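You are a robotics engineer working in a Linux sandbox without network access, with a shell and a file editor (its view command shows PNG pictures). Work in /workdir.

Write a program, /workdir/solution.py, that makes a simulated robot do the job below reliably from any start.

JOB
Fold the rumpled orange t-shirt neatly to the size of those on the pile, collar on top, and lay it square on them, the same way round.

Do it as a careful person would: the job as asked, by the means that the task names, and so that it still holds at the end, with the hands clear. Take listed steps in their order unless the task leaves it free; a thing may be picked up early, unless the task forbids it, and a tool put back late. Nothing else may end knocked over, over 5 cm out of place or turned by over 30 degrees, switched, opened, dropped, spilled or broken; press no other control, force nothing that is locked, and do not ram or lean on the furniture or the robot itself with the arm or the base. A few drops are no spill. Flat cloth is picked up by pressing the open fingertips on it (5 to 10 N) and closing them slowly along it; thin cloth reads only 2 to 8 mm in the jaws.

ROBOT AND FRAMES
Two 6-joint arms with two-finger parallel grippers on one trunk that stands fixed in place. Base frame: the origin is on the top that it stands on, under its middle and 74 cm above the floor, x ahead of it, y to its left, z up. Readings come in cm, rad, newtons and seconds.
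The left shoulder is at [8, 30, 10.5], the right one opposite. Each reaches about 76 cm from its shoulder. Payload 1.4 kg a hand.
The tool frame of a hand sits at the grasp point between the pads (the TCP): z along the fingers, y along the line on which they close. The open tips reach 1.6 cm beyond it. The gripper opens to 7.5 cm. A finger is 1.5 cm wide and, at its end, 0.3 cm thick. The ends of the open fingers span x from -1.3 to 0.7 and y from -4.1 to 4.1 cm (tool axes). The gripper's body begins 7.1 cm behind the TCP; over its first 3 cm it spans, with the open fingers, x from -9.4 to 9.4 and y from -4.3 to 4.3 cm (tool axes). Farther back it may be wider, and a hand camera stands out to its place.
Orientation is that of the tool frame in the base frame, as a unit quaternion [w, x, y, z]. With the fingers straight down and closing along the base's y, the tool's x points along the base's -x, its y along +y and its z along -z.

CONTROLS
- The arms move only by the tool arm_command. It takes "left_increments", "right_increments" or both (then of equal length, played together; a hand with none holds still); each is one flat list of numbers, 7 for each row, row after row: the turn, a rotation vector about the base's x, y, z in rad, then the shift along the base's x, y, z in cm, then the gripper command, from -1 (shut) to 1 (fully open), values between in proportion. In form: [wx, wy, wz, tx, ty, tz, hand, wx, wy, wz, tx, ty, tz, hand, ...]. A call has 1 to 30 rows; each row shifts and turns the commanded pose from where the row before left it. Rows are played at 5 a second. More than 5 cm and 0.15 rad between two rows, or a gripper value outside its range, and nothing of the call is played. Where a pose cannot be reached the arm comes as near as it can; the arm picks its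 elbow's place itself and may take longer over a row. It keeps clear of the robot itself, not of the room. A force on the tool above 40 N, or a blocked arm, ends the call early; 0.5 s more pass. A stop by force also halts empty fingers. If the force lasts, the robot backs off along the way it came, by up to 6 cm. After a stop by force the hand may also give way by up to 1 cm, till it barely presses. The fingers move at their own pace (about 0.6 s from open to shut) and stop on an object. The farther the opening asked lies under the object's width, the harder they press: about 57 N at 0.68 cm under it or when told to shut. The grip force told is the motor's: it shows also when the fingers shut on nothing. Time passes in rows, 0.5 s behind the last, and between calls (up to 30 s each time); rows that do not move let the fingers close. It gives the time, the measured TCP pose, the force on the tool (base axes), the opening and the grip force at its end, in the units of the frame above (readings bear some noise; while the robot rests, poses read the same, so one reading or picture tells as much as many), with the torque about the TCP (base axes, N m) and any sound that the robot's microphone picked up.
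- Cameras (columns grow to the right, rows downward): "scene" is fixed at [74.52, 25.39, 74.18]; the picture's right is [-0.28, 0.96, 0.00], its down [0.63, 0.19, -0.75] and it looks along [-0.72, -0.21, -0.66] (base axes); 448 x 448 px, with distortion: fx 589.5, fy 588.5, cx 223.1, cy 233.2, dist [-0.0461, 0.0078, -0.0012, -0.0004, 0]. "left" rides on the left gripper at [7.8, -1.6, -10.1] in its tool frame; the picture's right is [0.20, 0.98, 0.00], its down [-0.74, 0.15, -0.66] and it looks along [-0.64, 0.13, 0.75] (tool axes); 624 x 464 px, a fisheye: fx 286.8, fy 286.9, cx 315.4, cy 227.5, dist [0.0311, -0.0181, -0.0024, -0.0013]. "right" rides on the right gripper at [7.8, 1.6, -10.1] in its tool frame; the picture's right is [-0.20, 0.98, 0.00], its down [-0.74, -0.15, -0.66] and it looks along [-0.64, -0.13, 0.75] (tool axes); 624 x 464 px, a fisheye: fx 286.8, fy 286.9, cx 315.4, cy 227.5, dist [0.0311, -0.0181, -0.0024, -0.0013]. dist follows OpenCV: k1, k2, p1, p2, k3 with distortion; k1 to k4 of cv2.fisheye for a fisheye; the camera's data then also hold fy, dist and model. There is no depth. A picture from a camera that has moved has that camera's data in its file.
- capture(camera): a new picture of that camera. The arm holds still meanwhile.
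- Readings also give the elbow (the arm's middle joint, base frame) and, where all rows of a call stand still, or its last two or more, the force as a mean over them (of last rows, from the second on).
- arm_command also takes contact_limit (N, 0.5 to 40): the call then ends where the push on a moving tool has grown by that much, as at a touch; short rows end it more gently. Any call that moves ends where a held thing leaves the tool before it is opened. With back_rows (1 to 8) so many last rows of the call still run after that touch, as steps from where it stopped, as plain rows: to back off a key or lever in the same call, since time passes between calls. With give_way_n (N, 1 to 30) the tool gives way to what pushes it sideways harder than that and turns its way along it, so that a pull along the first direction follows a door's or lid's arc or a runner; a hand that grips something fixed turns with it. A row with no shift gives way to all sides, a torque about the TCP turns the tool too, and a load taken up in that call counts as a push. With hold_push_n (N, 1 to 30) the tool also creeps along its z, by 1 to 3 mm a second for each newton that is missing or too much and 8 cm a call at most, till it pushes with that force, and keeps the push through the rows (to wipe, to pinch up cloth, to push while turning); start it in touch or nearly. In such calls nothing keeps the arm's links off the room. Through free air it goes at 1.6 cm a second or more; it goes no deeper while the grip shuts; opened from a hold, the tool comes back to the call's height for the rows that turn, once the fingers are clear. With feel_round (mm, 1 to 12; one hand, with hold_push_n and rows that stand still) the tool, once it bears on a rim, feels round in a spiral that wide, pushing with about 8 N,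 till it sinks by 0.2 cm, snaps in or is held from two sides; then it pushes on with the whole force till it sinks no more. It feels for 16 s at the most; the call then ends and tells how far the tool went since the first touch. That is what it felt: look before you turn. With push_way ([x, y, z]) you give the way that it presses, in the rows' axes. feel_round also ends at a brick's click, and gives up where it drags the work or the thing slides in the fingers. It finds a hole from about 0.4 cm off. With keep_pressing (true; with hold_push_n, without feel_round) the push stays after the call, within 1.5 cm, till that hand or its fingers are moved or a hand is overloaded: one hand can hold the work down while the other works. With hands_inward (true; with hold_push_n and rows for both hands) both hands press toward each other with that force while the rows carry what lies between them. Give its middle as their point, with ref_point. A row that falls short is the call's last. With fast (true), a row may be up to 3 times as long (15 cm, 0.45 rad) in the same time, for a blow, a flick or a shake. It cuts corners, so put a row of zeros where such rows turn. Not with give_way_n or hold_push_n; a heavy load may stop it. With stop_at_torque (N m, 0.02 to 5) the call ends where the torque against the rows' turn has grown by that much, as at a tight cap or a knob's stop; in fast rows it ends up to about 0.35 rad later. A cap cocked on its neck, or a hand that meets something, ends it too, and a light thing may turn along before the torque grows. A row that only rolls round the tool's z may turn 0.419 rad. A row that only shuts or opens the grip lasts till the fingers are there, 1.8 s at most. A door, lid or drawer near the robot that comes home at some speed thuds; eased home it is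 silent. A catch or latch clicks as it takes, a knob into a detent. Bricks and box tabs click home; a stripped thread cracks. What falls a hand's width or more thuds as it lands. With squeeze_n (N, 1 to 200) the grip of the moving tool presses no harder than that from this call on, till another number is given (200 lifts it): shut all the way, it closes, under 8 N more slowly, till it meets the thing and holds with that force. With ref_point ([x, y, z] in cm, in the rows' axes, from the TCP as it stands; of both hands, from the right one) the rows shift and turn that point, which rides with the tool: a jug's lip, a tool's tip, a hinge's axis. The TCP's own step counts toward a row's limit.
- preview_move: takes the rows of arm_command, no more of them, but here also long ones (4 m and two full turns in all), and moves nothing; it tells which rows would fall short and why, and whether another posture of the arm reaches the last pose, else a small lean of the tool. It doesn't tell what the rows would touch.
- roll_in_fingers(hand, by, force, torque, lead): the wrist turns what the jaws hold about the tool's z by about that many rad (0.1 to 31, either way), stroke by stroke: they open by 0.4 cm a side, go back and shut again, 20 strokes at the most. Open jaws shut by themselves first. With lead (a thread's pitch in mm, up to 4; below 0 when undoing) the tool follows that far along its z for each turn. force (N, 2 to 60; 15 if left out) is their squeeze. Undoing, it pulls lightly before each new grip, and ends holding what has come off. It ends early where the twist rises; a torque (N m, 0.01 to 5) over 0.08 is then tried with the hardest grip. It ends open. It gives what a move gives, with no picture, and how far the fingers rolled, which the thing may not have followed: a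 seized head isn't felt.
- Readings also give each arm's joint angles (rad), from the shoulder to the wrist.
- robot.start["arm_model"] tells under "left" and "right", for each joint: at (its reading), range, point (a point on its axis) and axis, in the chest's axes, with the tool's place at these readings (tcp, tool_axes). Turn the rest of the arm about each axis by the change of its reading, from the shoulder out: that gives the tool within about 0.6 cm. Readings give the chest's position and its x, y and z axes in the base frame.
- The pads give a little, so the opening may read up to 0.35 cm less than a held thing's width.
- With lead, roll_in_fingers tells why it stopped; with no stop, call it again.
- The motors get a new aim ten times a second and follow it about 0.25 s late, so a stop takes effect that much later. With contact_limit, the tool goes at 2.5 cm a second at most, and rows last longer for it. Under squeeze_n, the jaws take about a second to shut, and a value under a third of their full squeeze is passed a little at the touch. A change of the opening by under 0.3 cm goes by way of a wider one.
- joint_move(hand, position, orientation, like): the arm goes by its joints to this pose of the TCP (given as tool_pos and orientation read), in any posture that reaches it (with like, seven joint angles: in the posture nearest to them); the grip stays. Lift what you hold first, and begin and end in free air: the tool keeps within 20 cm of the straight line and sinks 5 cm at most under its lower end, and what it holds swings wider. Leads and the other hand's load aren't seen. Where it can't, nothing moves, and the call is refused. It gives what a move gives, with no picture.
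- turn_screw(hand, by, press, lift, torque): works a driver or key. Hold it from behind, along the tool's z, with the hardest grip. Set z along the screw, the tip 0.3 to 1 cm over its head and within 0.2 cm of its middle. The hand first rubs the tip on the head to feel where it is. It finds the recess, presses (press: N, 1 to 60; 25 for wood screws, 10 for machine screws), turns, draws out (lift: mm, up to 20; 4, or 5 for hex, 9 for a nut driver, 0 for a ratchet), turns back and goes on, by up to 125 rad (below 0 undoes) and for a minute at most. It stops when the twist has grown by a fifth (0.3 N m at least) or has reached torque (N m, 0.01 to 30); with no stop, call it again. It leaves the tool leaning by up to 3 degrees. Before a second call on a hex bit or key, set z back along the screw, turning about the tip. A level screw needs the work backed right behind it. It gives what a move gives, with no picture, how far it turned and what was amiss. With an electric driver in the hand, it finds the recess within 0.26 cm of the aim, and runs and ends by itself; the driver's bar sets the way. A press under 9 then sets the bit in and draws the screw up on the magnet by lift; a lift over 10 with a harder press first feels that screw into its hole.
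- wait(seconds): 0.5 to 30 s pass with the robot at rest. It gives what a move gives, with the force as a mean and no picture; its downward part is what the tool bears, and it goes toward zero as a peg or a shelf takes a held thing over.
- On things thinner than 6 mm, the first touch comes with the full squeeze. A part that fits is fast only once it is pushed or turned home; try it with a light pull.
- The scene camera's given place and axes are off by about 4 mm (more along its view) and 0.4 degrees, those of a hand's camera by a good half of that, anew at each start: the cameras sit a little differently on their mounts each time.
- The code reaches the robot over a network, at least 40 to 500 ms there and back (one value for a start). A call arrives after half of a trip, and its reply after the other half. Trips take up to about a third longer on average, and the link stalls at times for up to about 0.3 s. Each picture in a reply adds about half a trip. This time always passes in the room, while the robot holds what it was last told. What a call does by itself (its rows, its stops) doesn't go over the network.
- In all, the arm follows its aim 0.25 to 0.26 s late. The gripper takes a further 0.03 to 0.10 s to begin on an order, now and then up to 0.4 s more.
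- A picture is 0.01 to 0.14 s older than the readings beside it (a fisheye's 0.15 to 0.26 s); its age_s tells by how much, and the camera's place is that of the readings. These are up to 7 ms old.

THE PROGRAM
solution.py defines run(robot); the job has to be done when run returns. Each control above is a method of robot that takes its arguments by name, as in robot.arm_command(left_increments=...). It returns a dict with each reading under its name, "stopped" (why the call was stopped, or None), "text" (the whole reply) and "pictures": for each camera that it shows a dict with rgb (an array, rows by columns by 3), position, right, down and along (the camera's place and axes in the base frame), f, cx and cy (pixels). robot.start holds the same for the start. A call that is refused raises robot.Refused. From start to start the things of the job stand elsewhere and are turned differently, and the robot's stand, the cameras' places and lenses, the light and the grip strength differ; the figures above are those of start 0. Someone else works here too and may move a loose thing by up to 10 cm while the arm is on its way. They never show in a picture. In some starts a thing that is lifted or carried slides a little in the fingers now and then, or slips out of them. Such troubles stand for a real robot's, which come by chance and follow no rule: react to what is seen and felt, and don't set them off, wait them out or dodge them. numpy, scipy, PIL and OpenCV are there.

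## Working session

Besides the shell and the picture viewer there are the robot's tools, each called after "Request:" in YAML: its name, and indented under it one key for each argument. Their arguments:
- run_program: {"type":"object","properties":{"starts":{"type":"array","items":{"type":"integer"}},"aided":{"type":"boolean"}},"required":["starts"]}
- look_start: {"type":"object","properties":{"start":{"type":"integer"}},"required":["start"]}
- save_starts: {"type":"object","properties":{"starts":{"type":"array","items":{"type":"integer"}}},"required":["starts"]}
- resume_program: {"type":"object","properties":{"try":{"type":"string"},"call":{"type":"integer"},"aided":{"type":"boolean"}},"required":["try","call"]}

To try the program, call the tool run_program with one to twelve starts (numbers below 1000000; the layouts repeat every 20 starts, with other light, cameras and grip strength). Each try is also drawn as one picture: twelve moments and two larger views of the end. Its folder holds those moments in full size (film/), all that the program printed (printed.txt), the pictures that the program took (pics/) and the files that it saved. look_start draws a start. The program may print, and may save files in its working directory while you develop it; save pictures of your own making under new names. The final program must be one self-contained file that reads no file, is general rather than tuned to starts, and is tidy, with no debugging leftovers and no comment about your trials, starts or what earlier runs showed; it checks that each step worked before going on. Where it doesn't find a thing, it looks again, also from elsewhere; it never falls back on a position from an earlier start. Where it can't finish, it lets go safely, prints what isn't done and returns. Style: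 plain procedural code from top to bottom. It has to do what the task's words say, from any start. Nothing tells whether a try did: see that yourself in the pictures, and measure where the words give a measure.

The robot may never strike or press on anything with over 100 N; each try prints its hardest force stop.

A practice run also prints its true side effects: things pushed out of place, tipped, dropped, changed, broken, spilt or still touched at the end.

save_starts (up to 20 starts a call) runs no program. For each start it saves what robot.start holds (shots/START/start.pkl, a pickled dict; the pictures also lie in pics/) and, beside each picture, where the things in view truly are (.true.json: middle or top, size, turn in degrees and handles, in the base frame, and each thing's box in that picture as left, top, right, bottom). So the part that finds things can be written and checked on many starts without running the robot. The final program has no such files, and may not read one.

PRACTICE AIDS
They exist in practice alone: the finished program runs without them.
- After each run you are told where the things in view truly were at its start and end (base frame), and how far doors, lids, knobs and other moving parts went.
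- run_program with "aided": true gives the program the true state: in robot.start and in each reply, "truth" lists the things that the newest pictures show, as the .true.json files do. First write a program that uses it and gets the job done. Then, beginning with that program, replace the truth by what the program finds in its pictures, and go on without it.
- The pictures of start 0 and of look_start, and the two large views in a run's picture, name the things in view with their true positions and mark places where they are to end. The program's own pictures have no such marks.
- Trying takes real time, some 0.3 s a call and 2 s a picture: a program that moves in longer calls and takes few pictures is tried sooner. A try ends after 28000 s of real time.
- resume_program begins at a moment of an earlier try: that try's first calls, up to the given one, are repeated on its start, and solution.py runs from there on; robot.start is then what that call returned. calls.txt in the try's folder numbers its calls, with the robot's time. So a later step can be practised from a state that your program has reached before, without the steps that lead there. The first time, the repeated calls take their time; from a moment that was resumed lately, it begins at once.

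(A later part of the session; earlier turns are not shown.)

View /workdir/pics/u.png

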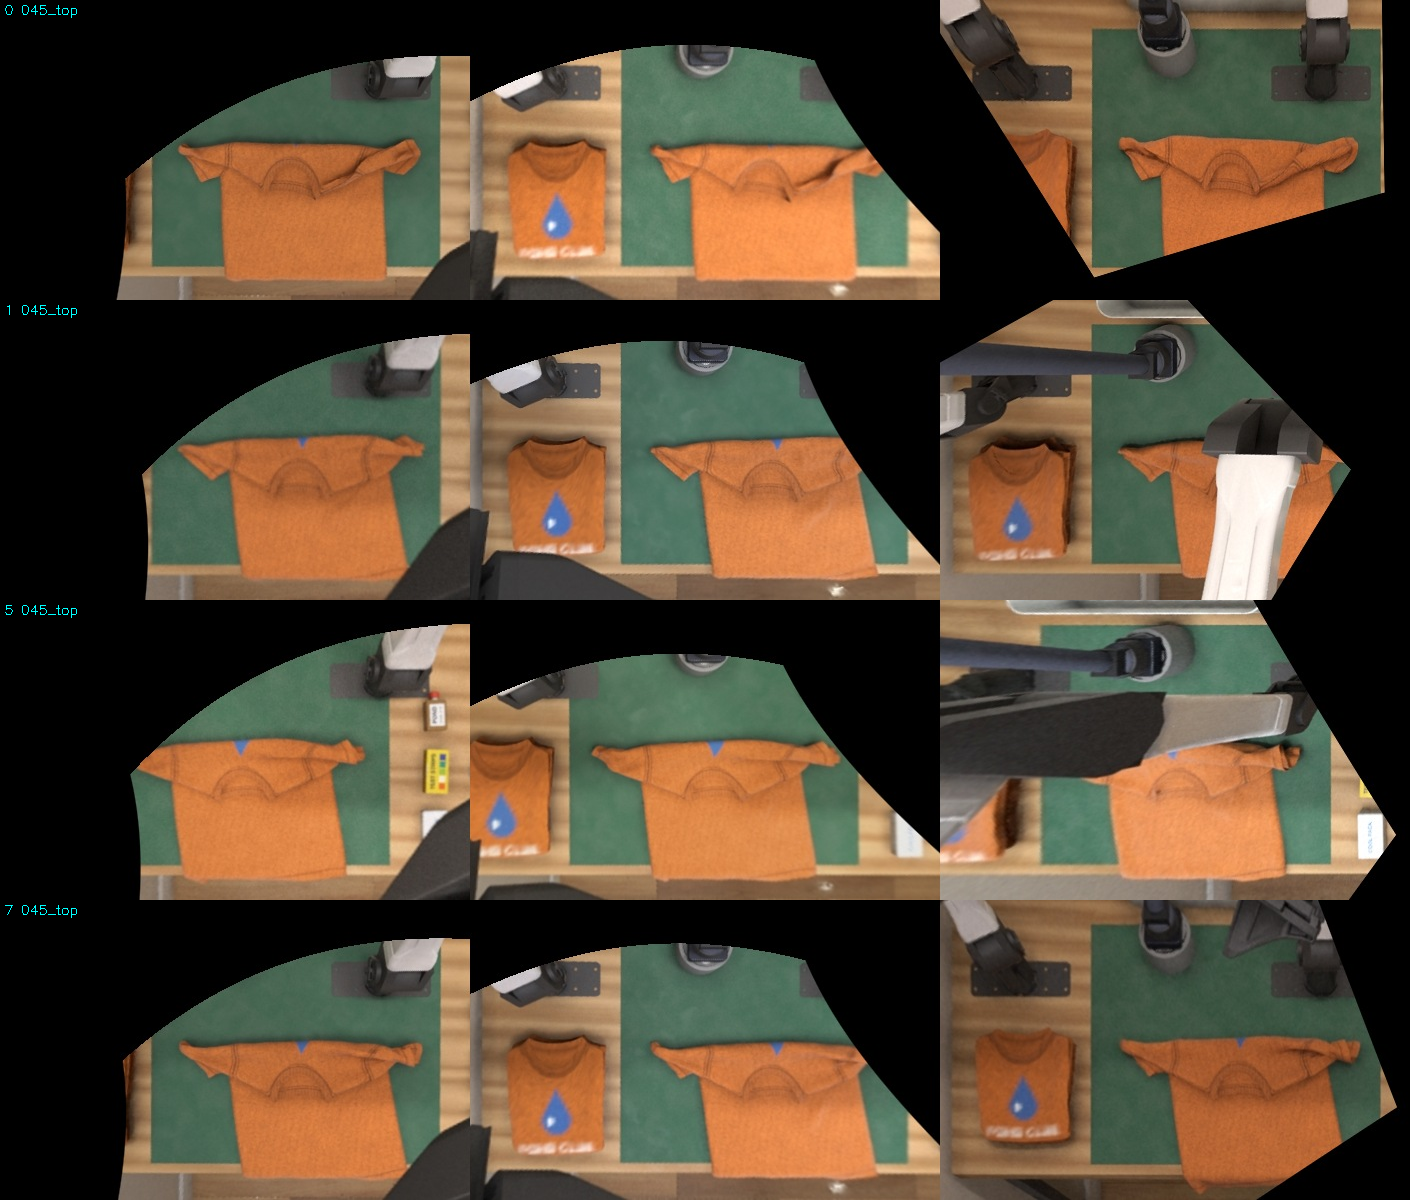

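```bash
cd /workdir; ls; ls dev runs; wc -l dev/*.py; cat dev/kin.py dev/see.py
```

```text
dev
pics
runs
shots
solution.py
start0
dev:
cal1.py
cal2.py
cal3.py
cal4.py
cal5.py
cal6.py
col.py
common.py
dbg.py
e1.py
e2.py
e3.py
fake.py
geo.py
kin.py
mk.sh
mont.py
mot.py
mot0.py
see.py
viewsearch.py

runs:
002_start7
003_start0
004_start0
005_start0
006_start13
006_start2
006_start4
006_start7
007_start0
007_start1
007_start13
007_start5
007_start7
007_start8
   45 dev/cal1.py
   24 dev/cal2.py
   19 dev/cal3.py
   15 dev/cal4.py
   38 dev/cal5.py
   11 dev/cal6.py
   13 dev/col.py
   51 dev/common.py
   36 dev/dbg.py
   18 dev/e1.py
   18 dev/e2.py
   20 dev/e3.py
   38 dev/fake.py
   34 dev/geo.py
   93 dev/kin.py
   17 dev/mont.py
  109 dev/mot.py
   59 dev/mot0.py
  209 dev/see.py
   32 dev/viewsearch.py
  899 total
from types import SimpleNamespace

import cv2
import numpy as np
from scipy import ndimage as ndi
from scipy.optimize import least_squares
from scipy.spatial.transform import Rotation as Rot

HANDS = ("left", "right")
SIDE = {"left": 1, "right": -1}
UP = np.array([0.0, 0.0, 1.0])
DOWN = np.diag([-1.0, 1.0, -1.0])
UPPER, FORE, WRIST, FORE_BEND = 26.4, 25.225, 7.4, 1.811
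TCP_FROM_WRIST = np.array([4.4, 0.0, 16.63])
LOW = np.array([-2.58, -1.536, 0.035, -1.536, 0.035, -2.059])
HIGH = np.array([3.02, 2.059, 3.054, 1.536, 3.107, 2.059])


def unit(v):
    v = np.asarray(v, float)
    return v / max(np.linalg.norm(v), 1e-9)


def spin(axis, degrees):
    c, s = np.cos(np.radians(degrees)), np.sin(np.radians(degrees))
    return np.array({"x": [[1, 0, 0], [0, c, -s], [0, s, c]], "y": [[c, 0, s], [0, 1, 0], [-s, 0, c]],
                     "z": [[c, -s, 0], [s, c, 0], [0, 0, 1]]}[axis])


def heading(v):
    return float(np.degrees(np.arctan2(v[1], v[0])))


def toward(degrees):
    return np.array([np.cos(np.radians(degrees)), np.sin(np.radians(degrees))])


def wrap(degrees):
    return (degrees + 180.0) % 360.0 - 180.0


def at(xy, z):
    return np.array([xy[0], xy[1], z], float)


def foot(hand):
    return np.array([6.0, 30.0 * SIDE[hand], 10.5])


def joints_for(hand, pos, rot):
    """Joint angles that put the tool at a pose, or None when it is out of reach."""
    wrist = np.asarray(pos, float) - rot @ TCP_FROM_WRIST - foot(hand)
    yaw = np.arctan2(wrist[1], wrist[0])
    out = np.array([np.cos(yaw), np.sin(yaw), 0.0])
    across = np.array([-out[1], out[0], 0.0])
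    along = rot[:, 2]
    pitch = np.arctan2(along[2], along @ out)
    r = wrist @ out - 2.0 - WRIST * np.cos(pitch)
    z = wrist[2] - WRIST * np.sin(pitch)
    cos_bend = (r * r + z * z - UPPER ** 2 - FORE ** 2) / (2 * UPPER * FORE)
    if abs(cos_bend) > 1:
        return None
    bend = np.arccos(cos_bend)
    upper = np.arctan2(z, r) + np.arctan2(FORE * np.sin(bend), UPPER + FORE * cos_bend)
    q1 = np.pi / 2 - upper
    q2 = FORE_BEND - q1 - (upper - bend)
    q3 = np.pi / 2 - q1 - q2 - pitch
    q4 = np.pi / 2 + SIDE[hand] * np.arcsin(np.clip(along @ across, -1, 1))
    level = np.sin(pitch) * out - np.cos(pitch) * UP
    q5 = SIDE[hand] * np.arctan2(rot[:, 1] @ level, rot[:, 0] @ level)
    return np.array([-SIDE[hand] * yaw, q1, q2, q3, q4, q5])


def chain(hand, q):
    """Shoulder, elbow, two wrist points and TCP for these joint angles, and the tool's axes."""
    s = SIDE[hand]
    out = np.array([np.cos(q[0]), -s * np.sin(q[0]), 0.0])
    pitches = (np.pi / 2 - q[1], FORE_BEND - q[1] - q[2], np.pi / 2 - q[1] - q[2] - q[3])
    points = [foot(hand) + 2.0 * out]
    for length, pitch in zip((UPPER, FORE, WRIST), pitches):
        points.append(points[-1] + length * (np.cos(pitch) * out + np.sin(pitch) * UP))
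    yaw, pitch, sway, roll = np.degrees([-s * q[0], -pitches[2] - np.pi / 2, s * (q[4] - np.pi / 2), s * q[5]])
    rot = spin("z", yaw) @ spin("y", pitch) @ spin("x", sway) @ spin("z", roll) @ DOWN
    return np.array(points + [points[-1] + rot @ TCP_FROM_WRIST]), rot


def slack(q):
    """How far the joints are from their nearest stop (rad); negative when beyond it."""
    return -9.0 if q is None else float(min((q - LOW).min(), (HIGH - q).min(), q[2] - 0.4))


def matrix(quat):
    return Rot.from_quat([quat[1], quat[2], quat[3], quat[0]]).as_matrix()


# ---------------------------------------------------------------- cameras

SCALE = 5.0
CORNER = np.array([-10.0, -56.0])
GRID = CORNER + np.stack(np.mgrid[0:300, 0:560], -1) / SCALE
JOINT_DOUBT = np.array([0.006, 0.008, 0.008, 0.05, 0.05, 0.05])
MOUNT_DOUBT = np.array([0.004, 0.004, 0.004, 0.2, 0.2, 0.2])
FOOT_DOUBT = np.array([0.006, 0.02, 0.005, 1.0, 0.7, 0.4])
JOINT_PLAY = 0.003


def pixel(xy):
    """Row and column of table points in the top view."""
    return (np.asarray(xy, float)[..., :2] - CORNER) * SCALE


def sample(image, xy, order=1):
    return ndi.map_coordinates(np.asarray(image, np.float32), np.moveaxis(pixel(np.atleast_2d(xy)), -1, 0),
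                               order=order, mode="nearest")


def disc(radius):
    return cv2.getStructuringElement(cv2.MORPH_ELLIPSE, (2 * int(round(radius * SCALE)) + 1,) * 2)


def morph(mask, how, radius):
    return cv2.morphologyEx(mask.astype(np.uint8), how, disc(radius)) > 0


def rays(picture, pixels):
    """Viewing directions of pixels, in the camera's own axes."""
    lens = np.array([[picture["f"], 0, picture["cx"]], [0, picture["fy"], picture["cy"]], [0, 0, 1.0]])
    undistort = cv2.fisheye.undistortPoints if picture["model"] == "fisheye" else cv2.undistortPoints
    flat = undistort(np.array(pixels, float).reshape(-1, 1, 2), lens, np.array(picture["dist"], float))[:, 0]
    ways = np.c_[flat, np.ones(len(flat))]
    return ways / np.linalg.norm(ways, axis=1, keepdims=True)


def project(view, points):
    """Columns and rows at which a view shows points; far outside where it cannot show them."""
    picture, k = view.picture, view.picture["dist"]
    x, y, z = np.moveaxis((points - view.origin) @ view.axes, -1, 0)
    if picture["model"] == "fisheye":
        r = np.hypot(x, y) + 1e-9
        angle = np.arctan2(r, z)
        gain = angle * np.polyval([k[3], k[2], k[1], k[0], 1], angle * angle) / r
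        a, b, seen = x * gain, y * gain, angle < 1.05
    else:
        x, y = x / np.maximum(z, 1), y / np.maximum(z, 1)
        r2 = x * x + y * y
        gain = np.polyval([k[4], k[1], k[0], 1], r2)
        a = x * gain + 2 * k[2] * x * y + k[3] * (r2 + 2 * x * x)
        b = y * gain + k[2] * (r2 + 2 * y * y) + 2 * k[3] * x * y
        seen = r2 < 1
    return (np.where(seen, picture["f"] * a + picture["cx"], -99).astype(np.float32),
            np.where(seen, picture["fy"] * b + picture["cy"], -99).astype(np.float32))


def tones(rgb):
    """Red against green and blue against green, which hardly change with the light, and the brightness."""
    r, g, b = np.moveaxis(cv2.GaussianBlur(np.asarray(rgb, np.float32), (0, 0), 0.8) + 2, -1, 0)
    return np.log(r / g), np.log(b / g), r, g


def colours(rgb, mat_tone):
    """Masks of the mat, the wood, the orange cloth and its blue print, judged against the mat's colour."""
    red, blue, r, g = tones(rgb)
    red, blue = red - mat_tone[0], blue - mat_tone[1]
    return SimpleNamespace(mat=(red < 0.2) & (red > -0.25) & (abs(blue) < 0.16) & (g > 18),
                           wood=(red > 0.45) & (red < 0.75) & (blue < 0) & (r > 60),
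                           orange=(red > 0.78) & (blue < -0.2) & (r > 28),
                           blue=(blue > 0.42) & (red < 0.35) & (g > 25), red=red)


def mat_lines(picture, kinds):
    """Straight borders between mat and wood: the outward normal of each one's viewing plane, and its end rays."""
    red = tones(picture["rgb"])[2]
    mat = cv2.morphologyEx(kinds.mat.astype(np.uint8), cv2.MORPH_OPEN, np.ones((3, 3)))
    steps = np.arange(-3, 4.1, 0.5)
    edge, beyond = np.zeros((0, 2)), np.zeros((0, 2))
    for contour in cv2.findContours(mat, cv2.RETR_EXTERNAL, cv2.CHAIN_APPROX_NONE)[0]:
        if len(contour) < 100:
            continue
        border = contour[:, 0].astype(float)
        run = np.roll(border, -4, 0) - np.roll(border, 4, 0)
        out = np.c_[-run[:, 1], run[:, 0]] / (np.linalg.norm(run, axis=1, keepdims=True) + 1e-9)
        across = np.moveaxis(border[:, None] + out[:, None] * steps[:, None], -1, 0)[::-1]
        profile = ndi.map_coordinates(red, across, order=1)
        dark, rise = profile[:, :1], profile[:, -3:].max(1, keepdims=True) - profile[:, :1]
        offset = steps[-1] + 0.25 - 0.5 * np.clip((profile - dark) / (rise + 1e-6), 0, 1).sum(1, keepdims=True)
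        good = (ndi.map_coordinates(kinds.wood, across[:, :, -1], order=0) > 0) & (rise[:, 0] > 25)
        good &= np.hypot(border[:, 0] - picture["cx"], border[:, 1] - picture["cy"]) < 1.04 * picture["f"]
        edge = np.vstack([edge, (border + out * offset)[good][::2]])
        beyond = np.vstack([beyond, (border + out * 5)[good][::2]])
    if len(edge) < 25:
        return []
    edge, beyond, lines = rays(picture, edge), rays(picture, beyond), []
    chance = np.random.default_rng(0)
    while len(edge) >= 25 and len(lines) < 4:
        normals = np.cross(*edge[chance.integers(len(edge), size=(2, 300))])
        normals = normals[np.linalg.norm(normals, axis=1) > 0.03]
        near = abs(normals @ edge.T) < np.linalg.norm(normals, axis=1, keepdims=True) * 0.6 / picture["f"]
        if not len(near) or near.sum(1).max() < 25:
            break
        on = near[near.sum(1).argmax()]
        _, run, normal = np.linalg.svd(edge[on], full_matrices=False)[2]
        ends = edge[on][[(edge[on] @ run).argmin(), (edge[on] @ run).argmax()]]
        lines.append((normal * np.sign((beyond[on] @ normal).sum()), ends - np.outer(ends @ normal, normal)))
        rest = abs(edge @ normal) > 2.5 / picture["f"]
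        edge, beyond = edge[rest], beyond[rest]
    return lines


def make_view(name, picture, reading):
    """A picture with its camera's pose as the robot reads it, and the mat's borders in it."""
    red, blue, _, g = tones(picture["rgb"])
    green = (red < -0.15) & (blue < -0.03) & (g > 30)
    mat_tone = (np.median(red[green]), np.median(blue[green])) if green.sum() > 1500 else (-0.33, -0.23)
    view = SimpleNamespace(name=name, picture=picture, mat_tone=mat_tone, lines=[],
                           origin=np.array(picture["position"], float),
                           axes=np.array([picture["right"], picture["down"], picture["along"]], float).T)
    pos, rot = np.zeros(3), np.eye(3)
    if name in HANDS:
        pos, rot = np.array(reading[name + "_tool_pos"]), matrix(reading[name + "_orientation"])
        view.joints = joints_for(name, pos, rot)
    view.mount = (rot.T @ (view.origin - pos), rot.T @ view.axes)
    for normal, ends in mat_lines(picture, colours(picture["rgb"], mat_tone)):
        facing = heading(view.axes @ normal)
        if abs(wrap(4 * facing)) < 80:
            view.lines.append((int(round(facing / 90)) % 4, ends))
    return view


def true_pose(hand, joints, errors):
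    """Where a tool truly is at these joint readings. The errors: six of joints, six of camera, six of the foot."""
    points, rot = chain(hand, joints + errors[:6])
    lean = cv2.Rodrigues(errors[12:15].copy())[0]
    return foot(hand) + errors[15:] + lean @ (points[-1] - foot(hand)), lean @ rot


def camera_pose(view, errors, play):
    """Where a view's camera truly was, given the lasting errors and the joints' play in this view."""
    pos, rot = true_pose(view.name, view.joints + play, errors) if view.name in HANDS else (np.zeros(3), np.eye(3))
    return pos + rot @ (view.mount[0] + errors[9:12]), rot @ view.mount[1] @ cv2.Rodrigues(errors[6:9].copy())[0]


def line_misses(view, errors, play, mat):
    """By how much, in units of their precision, a view's borders miss the mat's four sides."""
    origin, axes = camera_pose(view, errors, play)
    misses = [np.zeros(0)]
    for side, ends in view.lines:
        out = toward(mat[4] + 90 * side)
        misses.append(ends @ axes.T @ unit(at(out * origin[2], mat[side] - out @ origin[:2])) / 0.0012)
    return np.concatenate(misses)


def slopes(function, x):
    value = function(x)
    return value, np.array([(function(x + 1e-5 * step) - value) / 1e-5 for step in np.eye(len(x))]).T


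def distrust(misses, limit):
    """A variance for each miss that grows fast for borders which miss by more than the limit."""
    return np.repeat(1 + (misses.reshape(-1, 2) ** 2).mean(1) ** 2 / limit ** 4 * (1 + limit ** 2), 2)


def calibrate(cell, views):
    """Finds the errors of arms and cameras, and the mat's sides, that fit all views together."""
    names = HANDS + ("scene",)
    arm = np.r_[JOINT_DOUBT, MOUNT_DOUBT, FOOT_DOUBT]
    doubt = np.r_[arm, arm, 1.7 * arm, [99.0] * 4, 0.5]
    x = np.r_[np.zeros(54), [25.0] * 4, 0.0]
    for limit in (None, None, None, None, 150, 100, 70, 50, 30, 20, 15):
        weight, pull = np.diag(doubt ** -2.0), -x / doubt ** 2
        for view in (view for view in views if view.lines):
            own = np.r_[18 * names.index(view.name) + np.arange(18), 54:59]
            misses, slope = slopes(lambda v: line_misses(view, v[:18], np.zeros(6), v[18:]), x[own])
            noise = np.diag(distrust(misses, limit) if limit else 400 + misses ** 2 / 4)
            trust = np.linalg.inv(noise + JOINT_PLAY ** 2 * slope[:, :6] @ slope[:, :6].T)
            weight[np.ix_(own, own)] += slope.T @ trust @ slope
            pull[own] -= slope.T @ trust @ misses
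        x = x + np.linalg.solve(weight, pull)
    cell.errors, cell.mat = dict(zip(names, x[:54].reshape(3, 18))), x[54:]


def register(cell, view):
    """Corrects a view's pose by the calibration and by the mat's borders that it shows."""
    errors, play = cell.errors[view.name], np.zeros(6)
    for limit in (40, 20, 8, 4) if view.name in HANDS and view.lines else ():
        misses, slope = slopes(lambda v: line_misses(view, errors, v, cell.mat), play)
        trusted = slope.T / distrust(misses, limit)
        play = play - np.linalg.solve(trusted @ slope + np.eye(6) / JOINT_PLAY ** 2,
                                      trusted @ misses + play / JOINT_PLAY ** 2)
    view.origin, view.axes = camera_pose(view, errors, play)
    view.play = play
    return view


def from_above(view, height):
    """The view as it would look from straight above if all it shows lay at this height."""
    points = np.dstack([GRID, np.full(GRID.shape[:2], height)])
    rgb = cv2.remap(np.ascontiguousarray(view.picture["rgb"]), *project(view, points), cv2.INTER_LINEAR)
    top = colours(rgb, view.mat_tone)
    top.rgb = rgb
    top.seen = morph(rgb.any(2), cv2.MORPH_ERODE, 0.4)
    top.sharp = view.picture["f"] * (view.origin[2] - height) / ((points - view.origin) ** 2).sum(2)
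    return top
```

```bash
cd /workdir; cat dev/mot.py dev/dbg.py dev/common.py dev/e3.py dev/mk.sh
```

```text
# ---------------------------------------------------------------- moving

TIP = 1.6
WIDEST = 7.5


class Trouble(Exception):
    """A step that cannot be done as planned."""


def read_joints(cell, hand, tip, rot):
    """The joint readings at which the fingertips truly are at this pose, or None near a joint's stop."""
    errors = cell.errors[hand]
    lean = cv2.Rodrigues(errors[12:15].copy())[0]
    q = joints_for(hand, foot(hand) + lean.T @ (tip - TIP * rot[:, 2] - foot(hand) - errors[15:]), lean.T @ rot)
    return q - errors[:6] if slack(q) > 0.01 and slack(q - errors[:6]) > 0.04 else None


def tip_pose(cell, hand, q=None):
    pos, rot = true_pose(hand, cell.aim[hand] if q is None else q, cell.errors[hand])
    return pos + TIP * rot[:, 2], rot


def measured_joints(cell, hand):
    q = joints_for(hand, cell.reading[hand + "_tool_pos"], matrix(cell.reading[hand + "_orientation"]))
    return np.delete(cell.reading[hand + "_joint angles"], 2) if q is None else q


def facing(yaw, lean=0.0):
    """Fingers down, the hand's camera looking along yaw, the fingertips leaning that way too."""
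    return spin("z", yaw) @ spin("y", -lean) @ DOWN


def follow(cell, hand, tips, rots):
    """Joints along a path of fingertip poses; the tool leans outward, smoothly, as far as it has to."""
    def joints(i, lean):
        out = heading(tips[i] - foot(hand))
        return read_joints(cell, hand, tips[i], spin("z", out) @ spin("y", -lean) @ spin("z", -out) @ rots[i])

    count = np.arange(len(tips))
    needed = np.array([next((lean for lean in range(0, 130, 2) if joints(i, lean) is not None), 0) for i in count])
    path = [joints(i, (needed - 7 * abs(count - i)).max()) for i in count]
    path = [joints(i, needed[i]) if q is None else q for i, q in enumerate(path)]
    if any(q is None for q in path):
        raise Trouble(f"the {hand} hand cannot reach along its way")
    return path


def play(cell, paths, gaps=None, rest=0, **options):
    """Plays joint paths, one row a step or more where a step is long. A gap is a number or one for each step."""
    steps = max(len(path) for path in paths.values()) + rest
    gaps = {hand: np.atleast_1d((gaps or {}).get(hand, cell.gap[hand])) for hand in paths}
    states = [{hand: np.r_[cell.aim[hand], cell.gap[hand]] for hand in paths}]
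    for i in range(steps):
        old = states[-1]
        new = {hand: np.r_[path[min(i, len(path) - 1)], gaps[hand][min(i, len(gaps[hand]) - 1)]]
               for hand, path in paths.items()}
        for pieces in range(1, 99):
            between = [{hand: old[hand] + (new[hand] - old[hand]) * k / pieces for hand in paths}
                       for k in range(pieces + 1)]
            rows = np.array([row_between(hand, a[hand], b[hand])
                             for a, b in zip(between, between[1:]) for hand in paths])
            if np.linalg.norm(rows[:, :3], axis=1).max() < 0.149 and np.linalg.norm(rows[:, 3:6], axis=1).max() < 4.95:
                break
        states += between[1:]
    for first in range(0, len(states) - 1, 30):
        part = states[first:first + 31]
        rows = {hand + "_increments": [v for a, b in zip(part, part[1:]) for v in row_between(hand, a[hand], b[hand])]
                for hand in paths}
        cell.reading = cell.robot.arm_command(**rows, **options)
        astray = False
        for hand in paths:
            cell.aim[hand], cell.gap[hand] = part[-1][hand][:6], part[-1][hand][6]
            astray |= np.linalg.norm(chain(hand, cell.aim[hand])[0][-1] - cell.reading[hand + "_tool_pos"]) > 3.5
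        if cell.reading["stopped"] or astray:
            for hand in paths:
                cell.aim[hand] = measured_joints(cell, hand)
            raise Trouble(cell.reading["stopped"] or "a move fell short")


def row_between(hand, old, new):
    (before, old_rot), (after, new_rot) = chain(hand, old), chain(hand, new)
    return [float(v) for v in (*Rot.from_matrix(new_rot @ old_rot.T).as_rotvec(), *(after[-1] - before[-1]),
                               np.clip(2 * new[6] / WIDEST - 1, -1, 1))]


def plan(cell, ways, pace, turns=None, starts=None):
    """Joint paths that lead fingertips through waypoints, both hands in step, at most pace cm a step."""
    poses = {hand: tip_pose(cell, hand, (starts or cell.aim)[hand]) for hand in ways}
    knots = {hand: np.vstack([poses[hand][0], way]) for hand, way in ways.items()}
    lengths = np.max([np.linalg.norm(np.diff(way, axis=0), axis=1) for way in knots.values()], 0) + 1e-6
    marks = np.r_[0, np.cumsum(lengths)]
    shares = np.linspace(0, 1, int(np.ceil(marks[-1] / pace)) + 1)[1:]
    paths = {}
    for hand, (_, rot) in poses.items():
        tips = np.array([np.interp(shares * marks[-1], marks, column) for column in knots[hand].T]).T
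        turn = Rot.from_matrix((turns or {}).get(hand, rot) @ rot.T).as_rotvec()
        paths[hand] = follow(cell, hand, tips, Rot.from_rotvec(np.outer(shares, turn)).as_matrix() @ rot)
    return paths


def glide(cell, ways, pace=3.0, turns=None, **how):
    play(cell, plan(cell, ways, pace, turns), **how)


def look(cell, name):
    return make_view(name, cell.robot.capture(camera=name)["pictures"][name], cell.reading)


# ---------------------------------------------------------------- practice only
import time as _time, pickle as _pickle
np.set_printoptions(precision=2, suppress=True, linewidth=220)
DBG = SimpleNamespace(n=0, truth=None, t0=_time.time(), k=0)
def log(*a):
    with open('log.txt', 'a') as f: print(*a, file=f)
def shirt():
    return DBG.truth
def _truth(r):
    for x in r.get('truth') or []:
        if x['name'] == 'orange t-shirt': DBG.truth = x; return {k: x[k] for k in x if k not in ('name', 'box')}
class Spy:
    def __init__(self, robot):
        self.robot = robot; self.start = robot.start; self.Refused = robot.Refused; _truth(robot.start); self.cell = None
    def __getattr__(self, k):
        def f(**kw):
            DBG.n += 1; r = getattr(self.robot, k)(**kw); log('#', DBG.n, k, r['text'][:300].replace('\n', ' ') if k == 'preview_move' else ''); return r
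        return f
    def capture(self, camera):
        DBG.n += 1; r = self.robot.capture(camera=camera); log('#', DBG.n, 'cap', camera, _truth(r) or ''); return r
    def arm_command(self, **kw):
        DBG.n += 1; r = self.robot.arm_command(**kw); s = ''
        for h in HANDS:
            if h + '_increments' in kw:
                rows = np.reshape(kw[h + '_increments'], (-1, 7)); want = chain(h, self.cell.aim[h])[0][-1] + rows[:, 3:6].sum(0)
                q = joints_for(h, r[h + '_tool_pos'], matrix(r[h + '_orientation']))
                s += f" | {h[0]} tip {tip_pose(self.cell, h, q)[0].round(1)} err {(r[h + '_tool_pos'] - want).round(1)} F {np.round(r[h + '_ft_force'])} gap {r[h + '_finger_gap']}"
        extra = [l for l in r['text'].split('\n') if not l.startswith(('left_', 'right_', 'chest', 'clock', 'left joints', 'right joints', 'stops so', 'hardest'))]
        log('#', DBG.n, 't', r['clock'], 'real', round(_time.time() - DBG.t0), 'rows', len(rows), s, *extra)
        return r
def dump(name, obj):
    _pickle.dump(obj, open(f'{DBG.n:03d}_{name}.pkl', 'wb'))
def show(name, rgb):
    cv2.imwrite(f'{DBG.n:03d}_{name}.jpg', np.ascontiguousarray(rgb[..., ::-1]), [cv2.IMWRITE_JPEG_QUALITY, 93])

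SURVEY={'right':np.array([0.40,-0.36,1.28,1.42,1.05,1.45]),'left':np.array([0.0,-0.36,1.3,1.42,1.1,1.55])}
def swing(cell,goals,pace=4.5,**how):
    n=1
    for h,q in goals.items():
        qs=np.linspace(cell.aim[h],q,12); rows=np.array([row_between(h,np.r_[a,0],np.r_[b,0]) for a,b in zip(qs,qs[1:])])
        n=max(n,int(np.ceil(11*np.linalg.norm(rows[:,:3],axis=1).max()/.145)),int(np.ceil(11*np.linalg.norm(rows[:,3:6],axis=1).max()/pace)))
    play(cell,{h:np.linspace(cell.aim[h],q,n+1)[1:] for h,q in goals.items()},**how)
def pose(cell,h,tip,yaw,lean=0):
    return follow(cell,h,[np.array(tip,float)],[facing(yaw,lean)])[0]
def begin(robot):
    robot=Spy(robot); s=robot.start
    cell=SimpleNamespace(robot=robot,reading=s,errors={n:np.zeros(18) for n in HANDS+('scene',)},gap={h:(0 if s[h+'_finger_gap']<1 else s[h+'_finger_gap']) for h in HANDS})
    robot.cell=cell
    cell.aim={h:measured_joints(cell,h) for h in HANDS}
    return cell
def learn(cell):
    s=cell.reading
    views=[make_view(n,p,s) for n,p in s['pictures'].items()]
    P=lambda h,x,y,z,yaw,lean=0:pose(cell,h,[x,y*SIDE[h],z],yaw*SIDE[h],lean)
    for g in ({h:P(h,26,16,14,-100) for h in HANDS},
              {'left':P('left',36,-2,14,-50),'right':P('right',24,22,16,-10)},
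              {'left':P('left',17,0,14,-5),'right':P('right',34,20,18,30)},
              {'right':P('right',17,0,14,-5),'left':P('left',34,22,18,30)},
              {'right':P('right',36,-4,14,-50),'left':P('left',26,28,16,10)},
              SURVEY):
        swing(cell,g,gaps={h:0.3 for h in HANDS},rest=1)
        views+=[look(cell,h) for h in HANDS]
    views.append(look(cell,'scene'))
    calibrate(cell,views); log('mat',cell.mat); dump('cal',(cell.errors,cell.mat))
    for v in views: register(cell,v)
    log([float(abs(line_misses(v,cell.errors[v.name],v.play,cell.mat)).max(initial=0).round(1)) for v in views])
    report(views[-3:])
    return views
def report(views):
    dump('views',views)
    show('top',np.hstack([from_above(v,0.3).rgb[:,50:520] for v in views]))
def survey(cell,hands=HANDS):
    swing(cell,{h:SURVEY[h] for h in hands},gaps={h:0.3 for h in hands},rest=1)
    views=[register(cell,look(cell,n)) for n in tuple(hands)+('scene',)]; report(views); return views
def pinch(cell,spots,gap=3.5,press=0.8,over=8):
    hands=list(spots)
    def lean(h):
        xy,yaw=spots[h]
        return next(l for l in range(0,40,2) if read_joints(cell,h,at(xy,-press),facing(yaw,l)) is not None and read_joints(cell,h,at(xy,2),facing(yaw,l)) is not None)
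    R={h:facing(spots[h][1],lean(h)) for h in hands}
    swing(cell,{h:follow(cell,h,[at(spots[h][0],over)],[R[h]])[0] for h in hands},gaps={h:gap for h in hands})
    glide(cell,{h:[at(spots[h][0],2)] for h in hands},turns=R)
    glide(cell,{h:[at(spots[h][0],-press)] for h in hands},pace=1)
    n=4
    play(cell,{h:follow(cell,h,[at(spots[h][0],-press+0.06*k) for k in range(1,n+1)],[R[h]]*n) for h in hands},gaps={h:np.linspace(gap,0,n+1)[1:] for h in hands})

def run(robot):
    cell=begin(robot); learn(cell); mid=(cell.mat[1]-cell.mat[3])/2
    oc=np.array(shirt()['own_corners']); a=heading(oc[2]-oc[3])+24
    p=oc[3,:2]+spin('z',a)[:2,:2]@[1.3,3.0]
    pinch(cell,{'left':(p,a-10)},over=10)
    glide(cell,{'left':[at(p+[3,0],12),[26,mid-4,30],[32,mid-18,52]]},pace=4,turns={'left':facing(-50)},rest=3)
    look(cell,'scene')
    glide(cell,{'left':[[31,mid-17,42],[30,mid-2,25],[29,mid+14,12],[29,mid+25,6]]},pace=4,turns={'left':facing(-60)})
    survey(cell,['right'])
    oc=np.array(shirt()['own_corners']); c=np.array(shirt()['neck'])
    p=oc[2,:2]+2.0*unit(c[:2]-oc[2,:2])
    pinch(cell,{'right':(p,60)})
    glide(cell,{'right':[at(p,10),[38,mid-19,28],[50,mid-22,40]],'left':[[29,mid+24,14],[38,mid+22,28],[50,mid+22,40]]},pace=4,rest=4)
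    look(cell,'scene');look(cell,'left');look(cell,'right')
    glide(cell,{h:[[x,mid+22*SIDE[h],z] for x,z in ((50,18),(44,9),(21,5))] for h in HANDS},pace=4,turns={'left':facing(-70),'right':facing(70)})
    glide(cell,{h:[[20,mid+22*SIDE[h],1]] for h in HANDS})
    glide(cell,{h:[[20,mid+22*SIDE[h],1.3]] for h in HANDS},pace=.16,gaps={h:4 for h in HANDS})
    glide(cell,{h:[[22,mid+22*SIDE[h],9]] for h in HANDS})
    survey(cell)
#!/bin/bash
cd /workdir; cat dev/kin.py dev/see.py dev/mot.py dev/dbg.py dev/common.py "$@" > solution.py; python3 -c "import ast;ast.parse(open('solution.py').read())"; date
```

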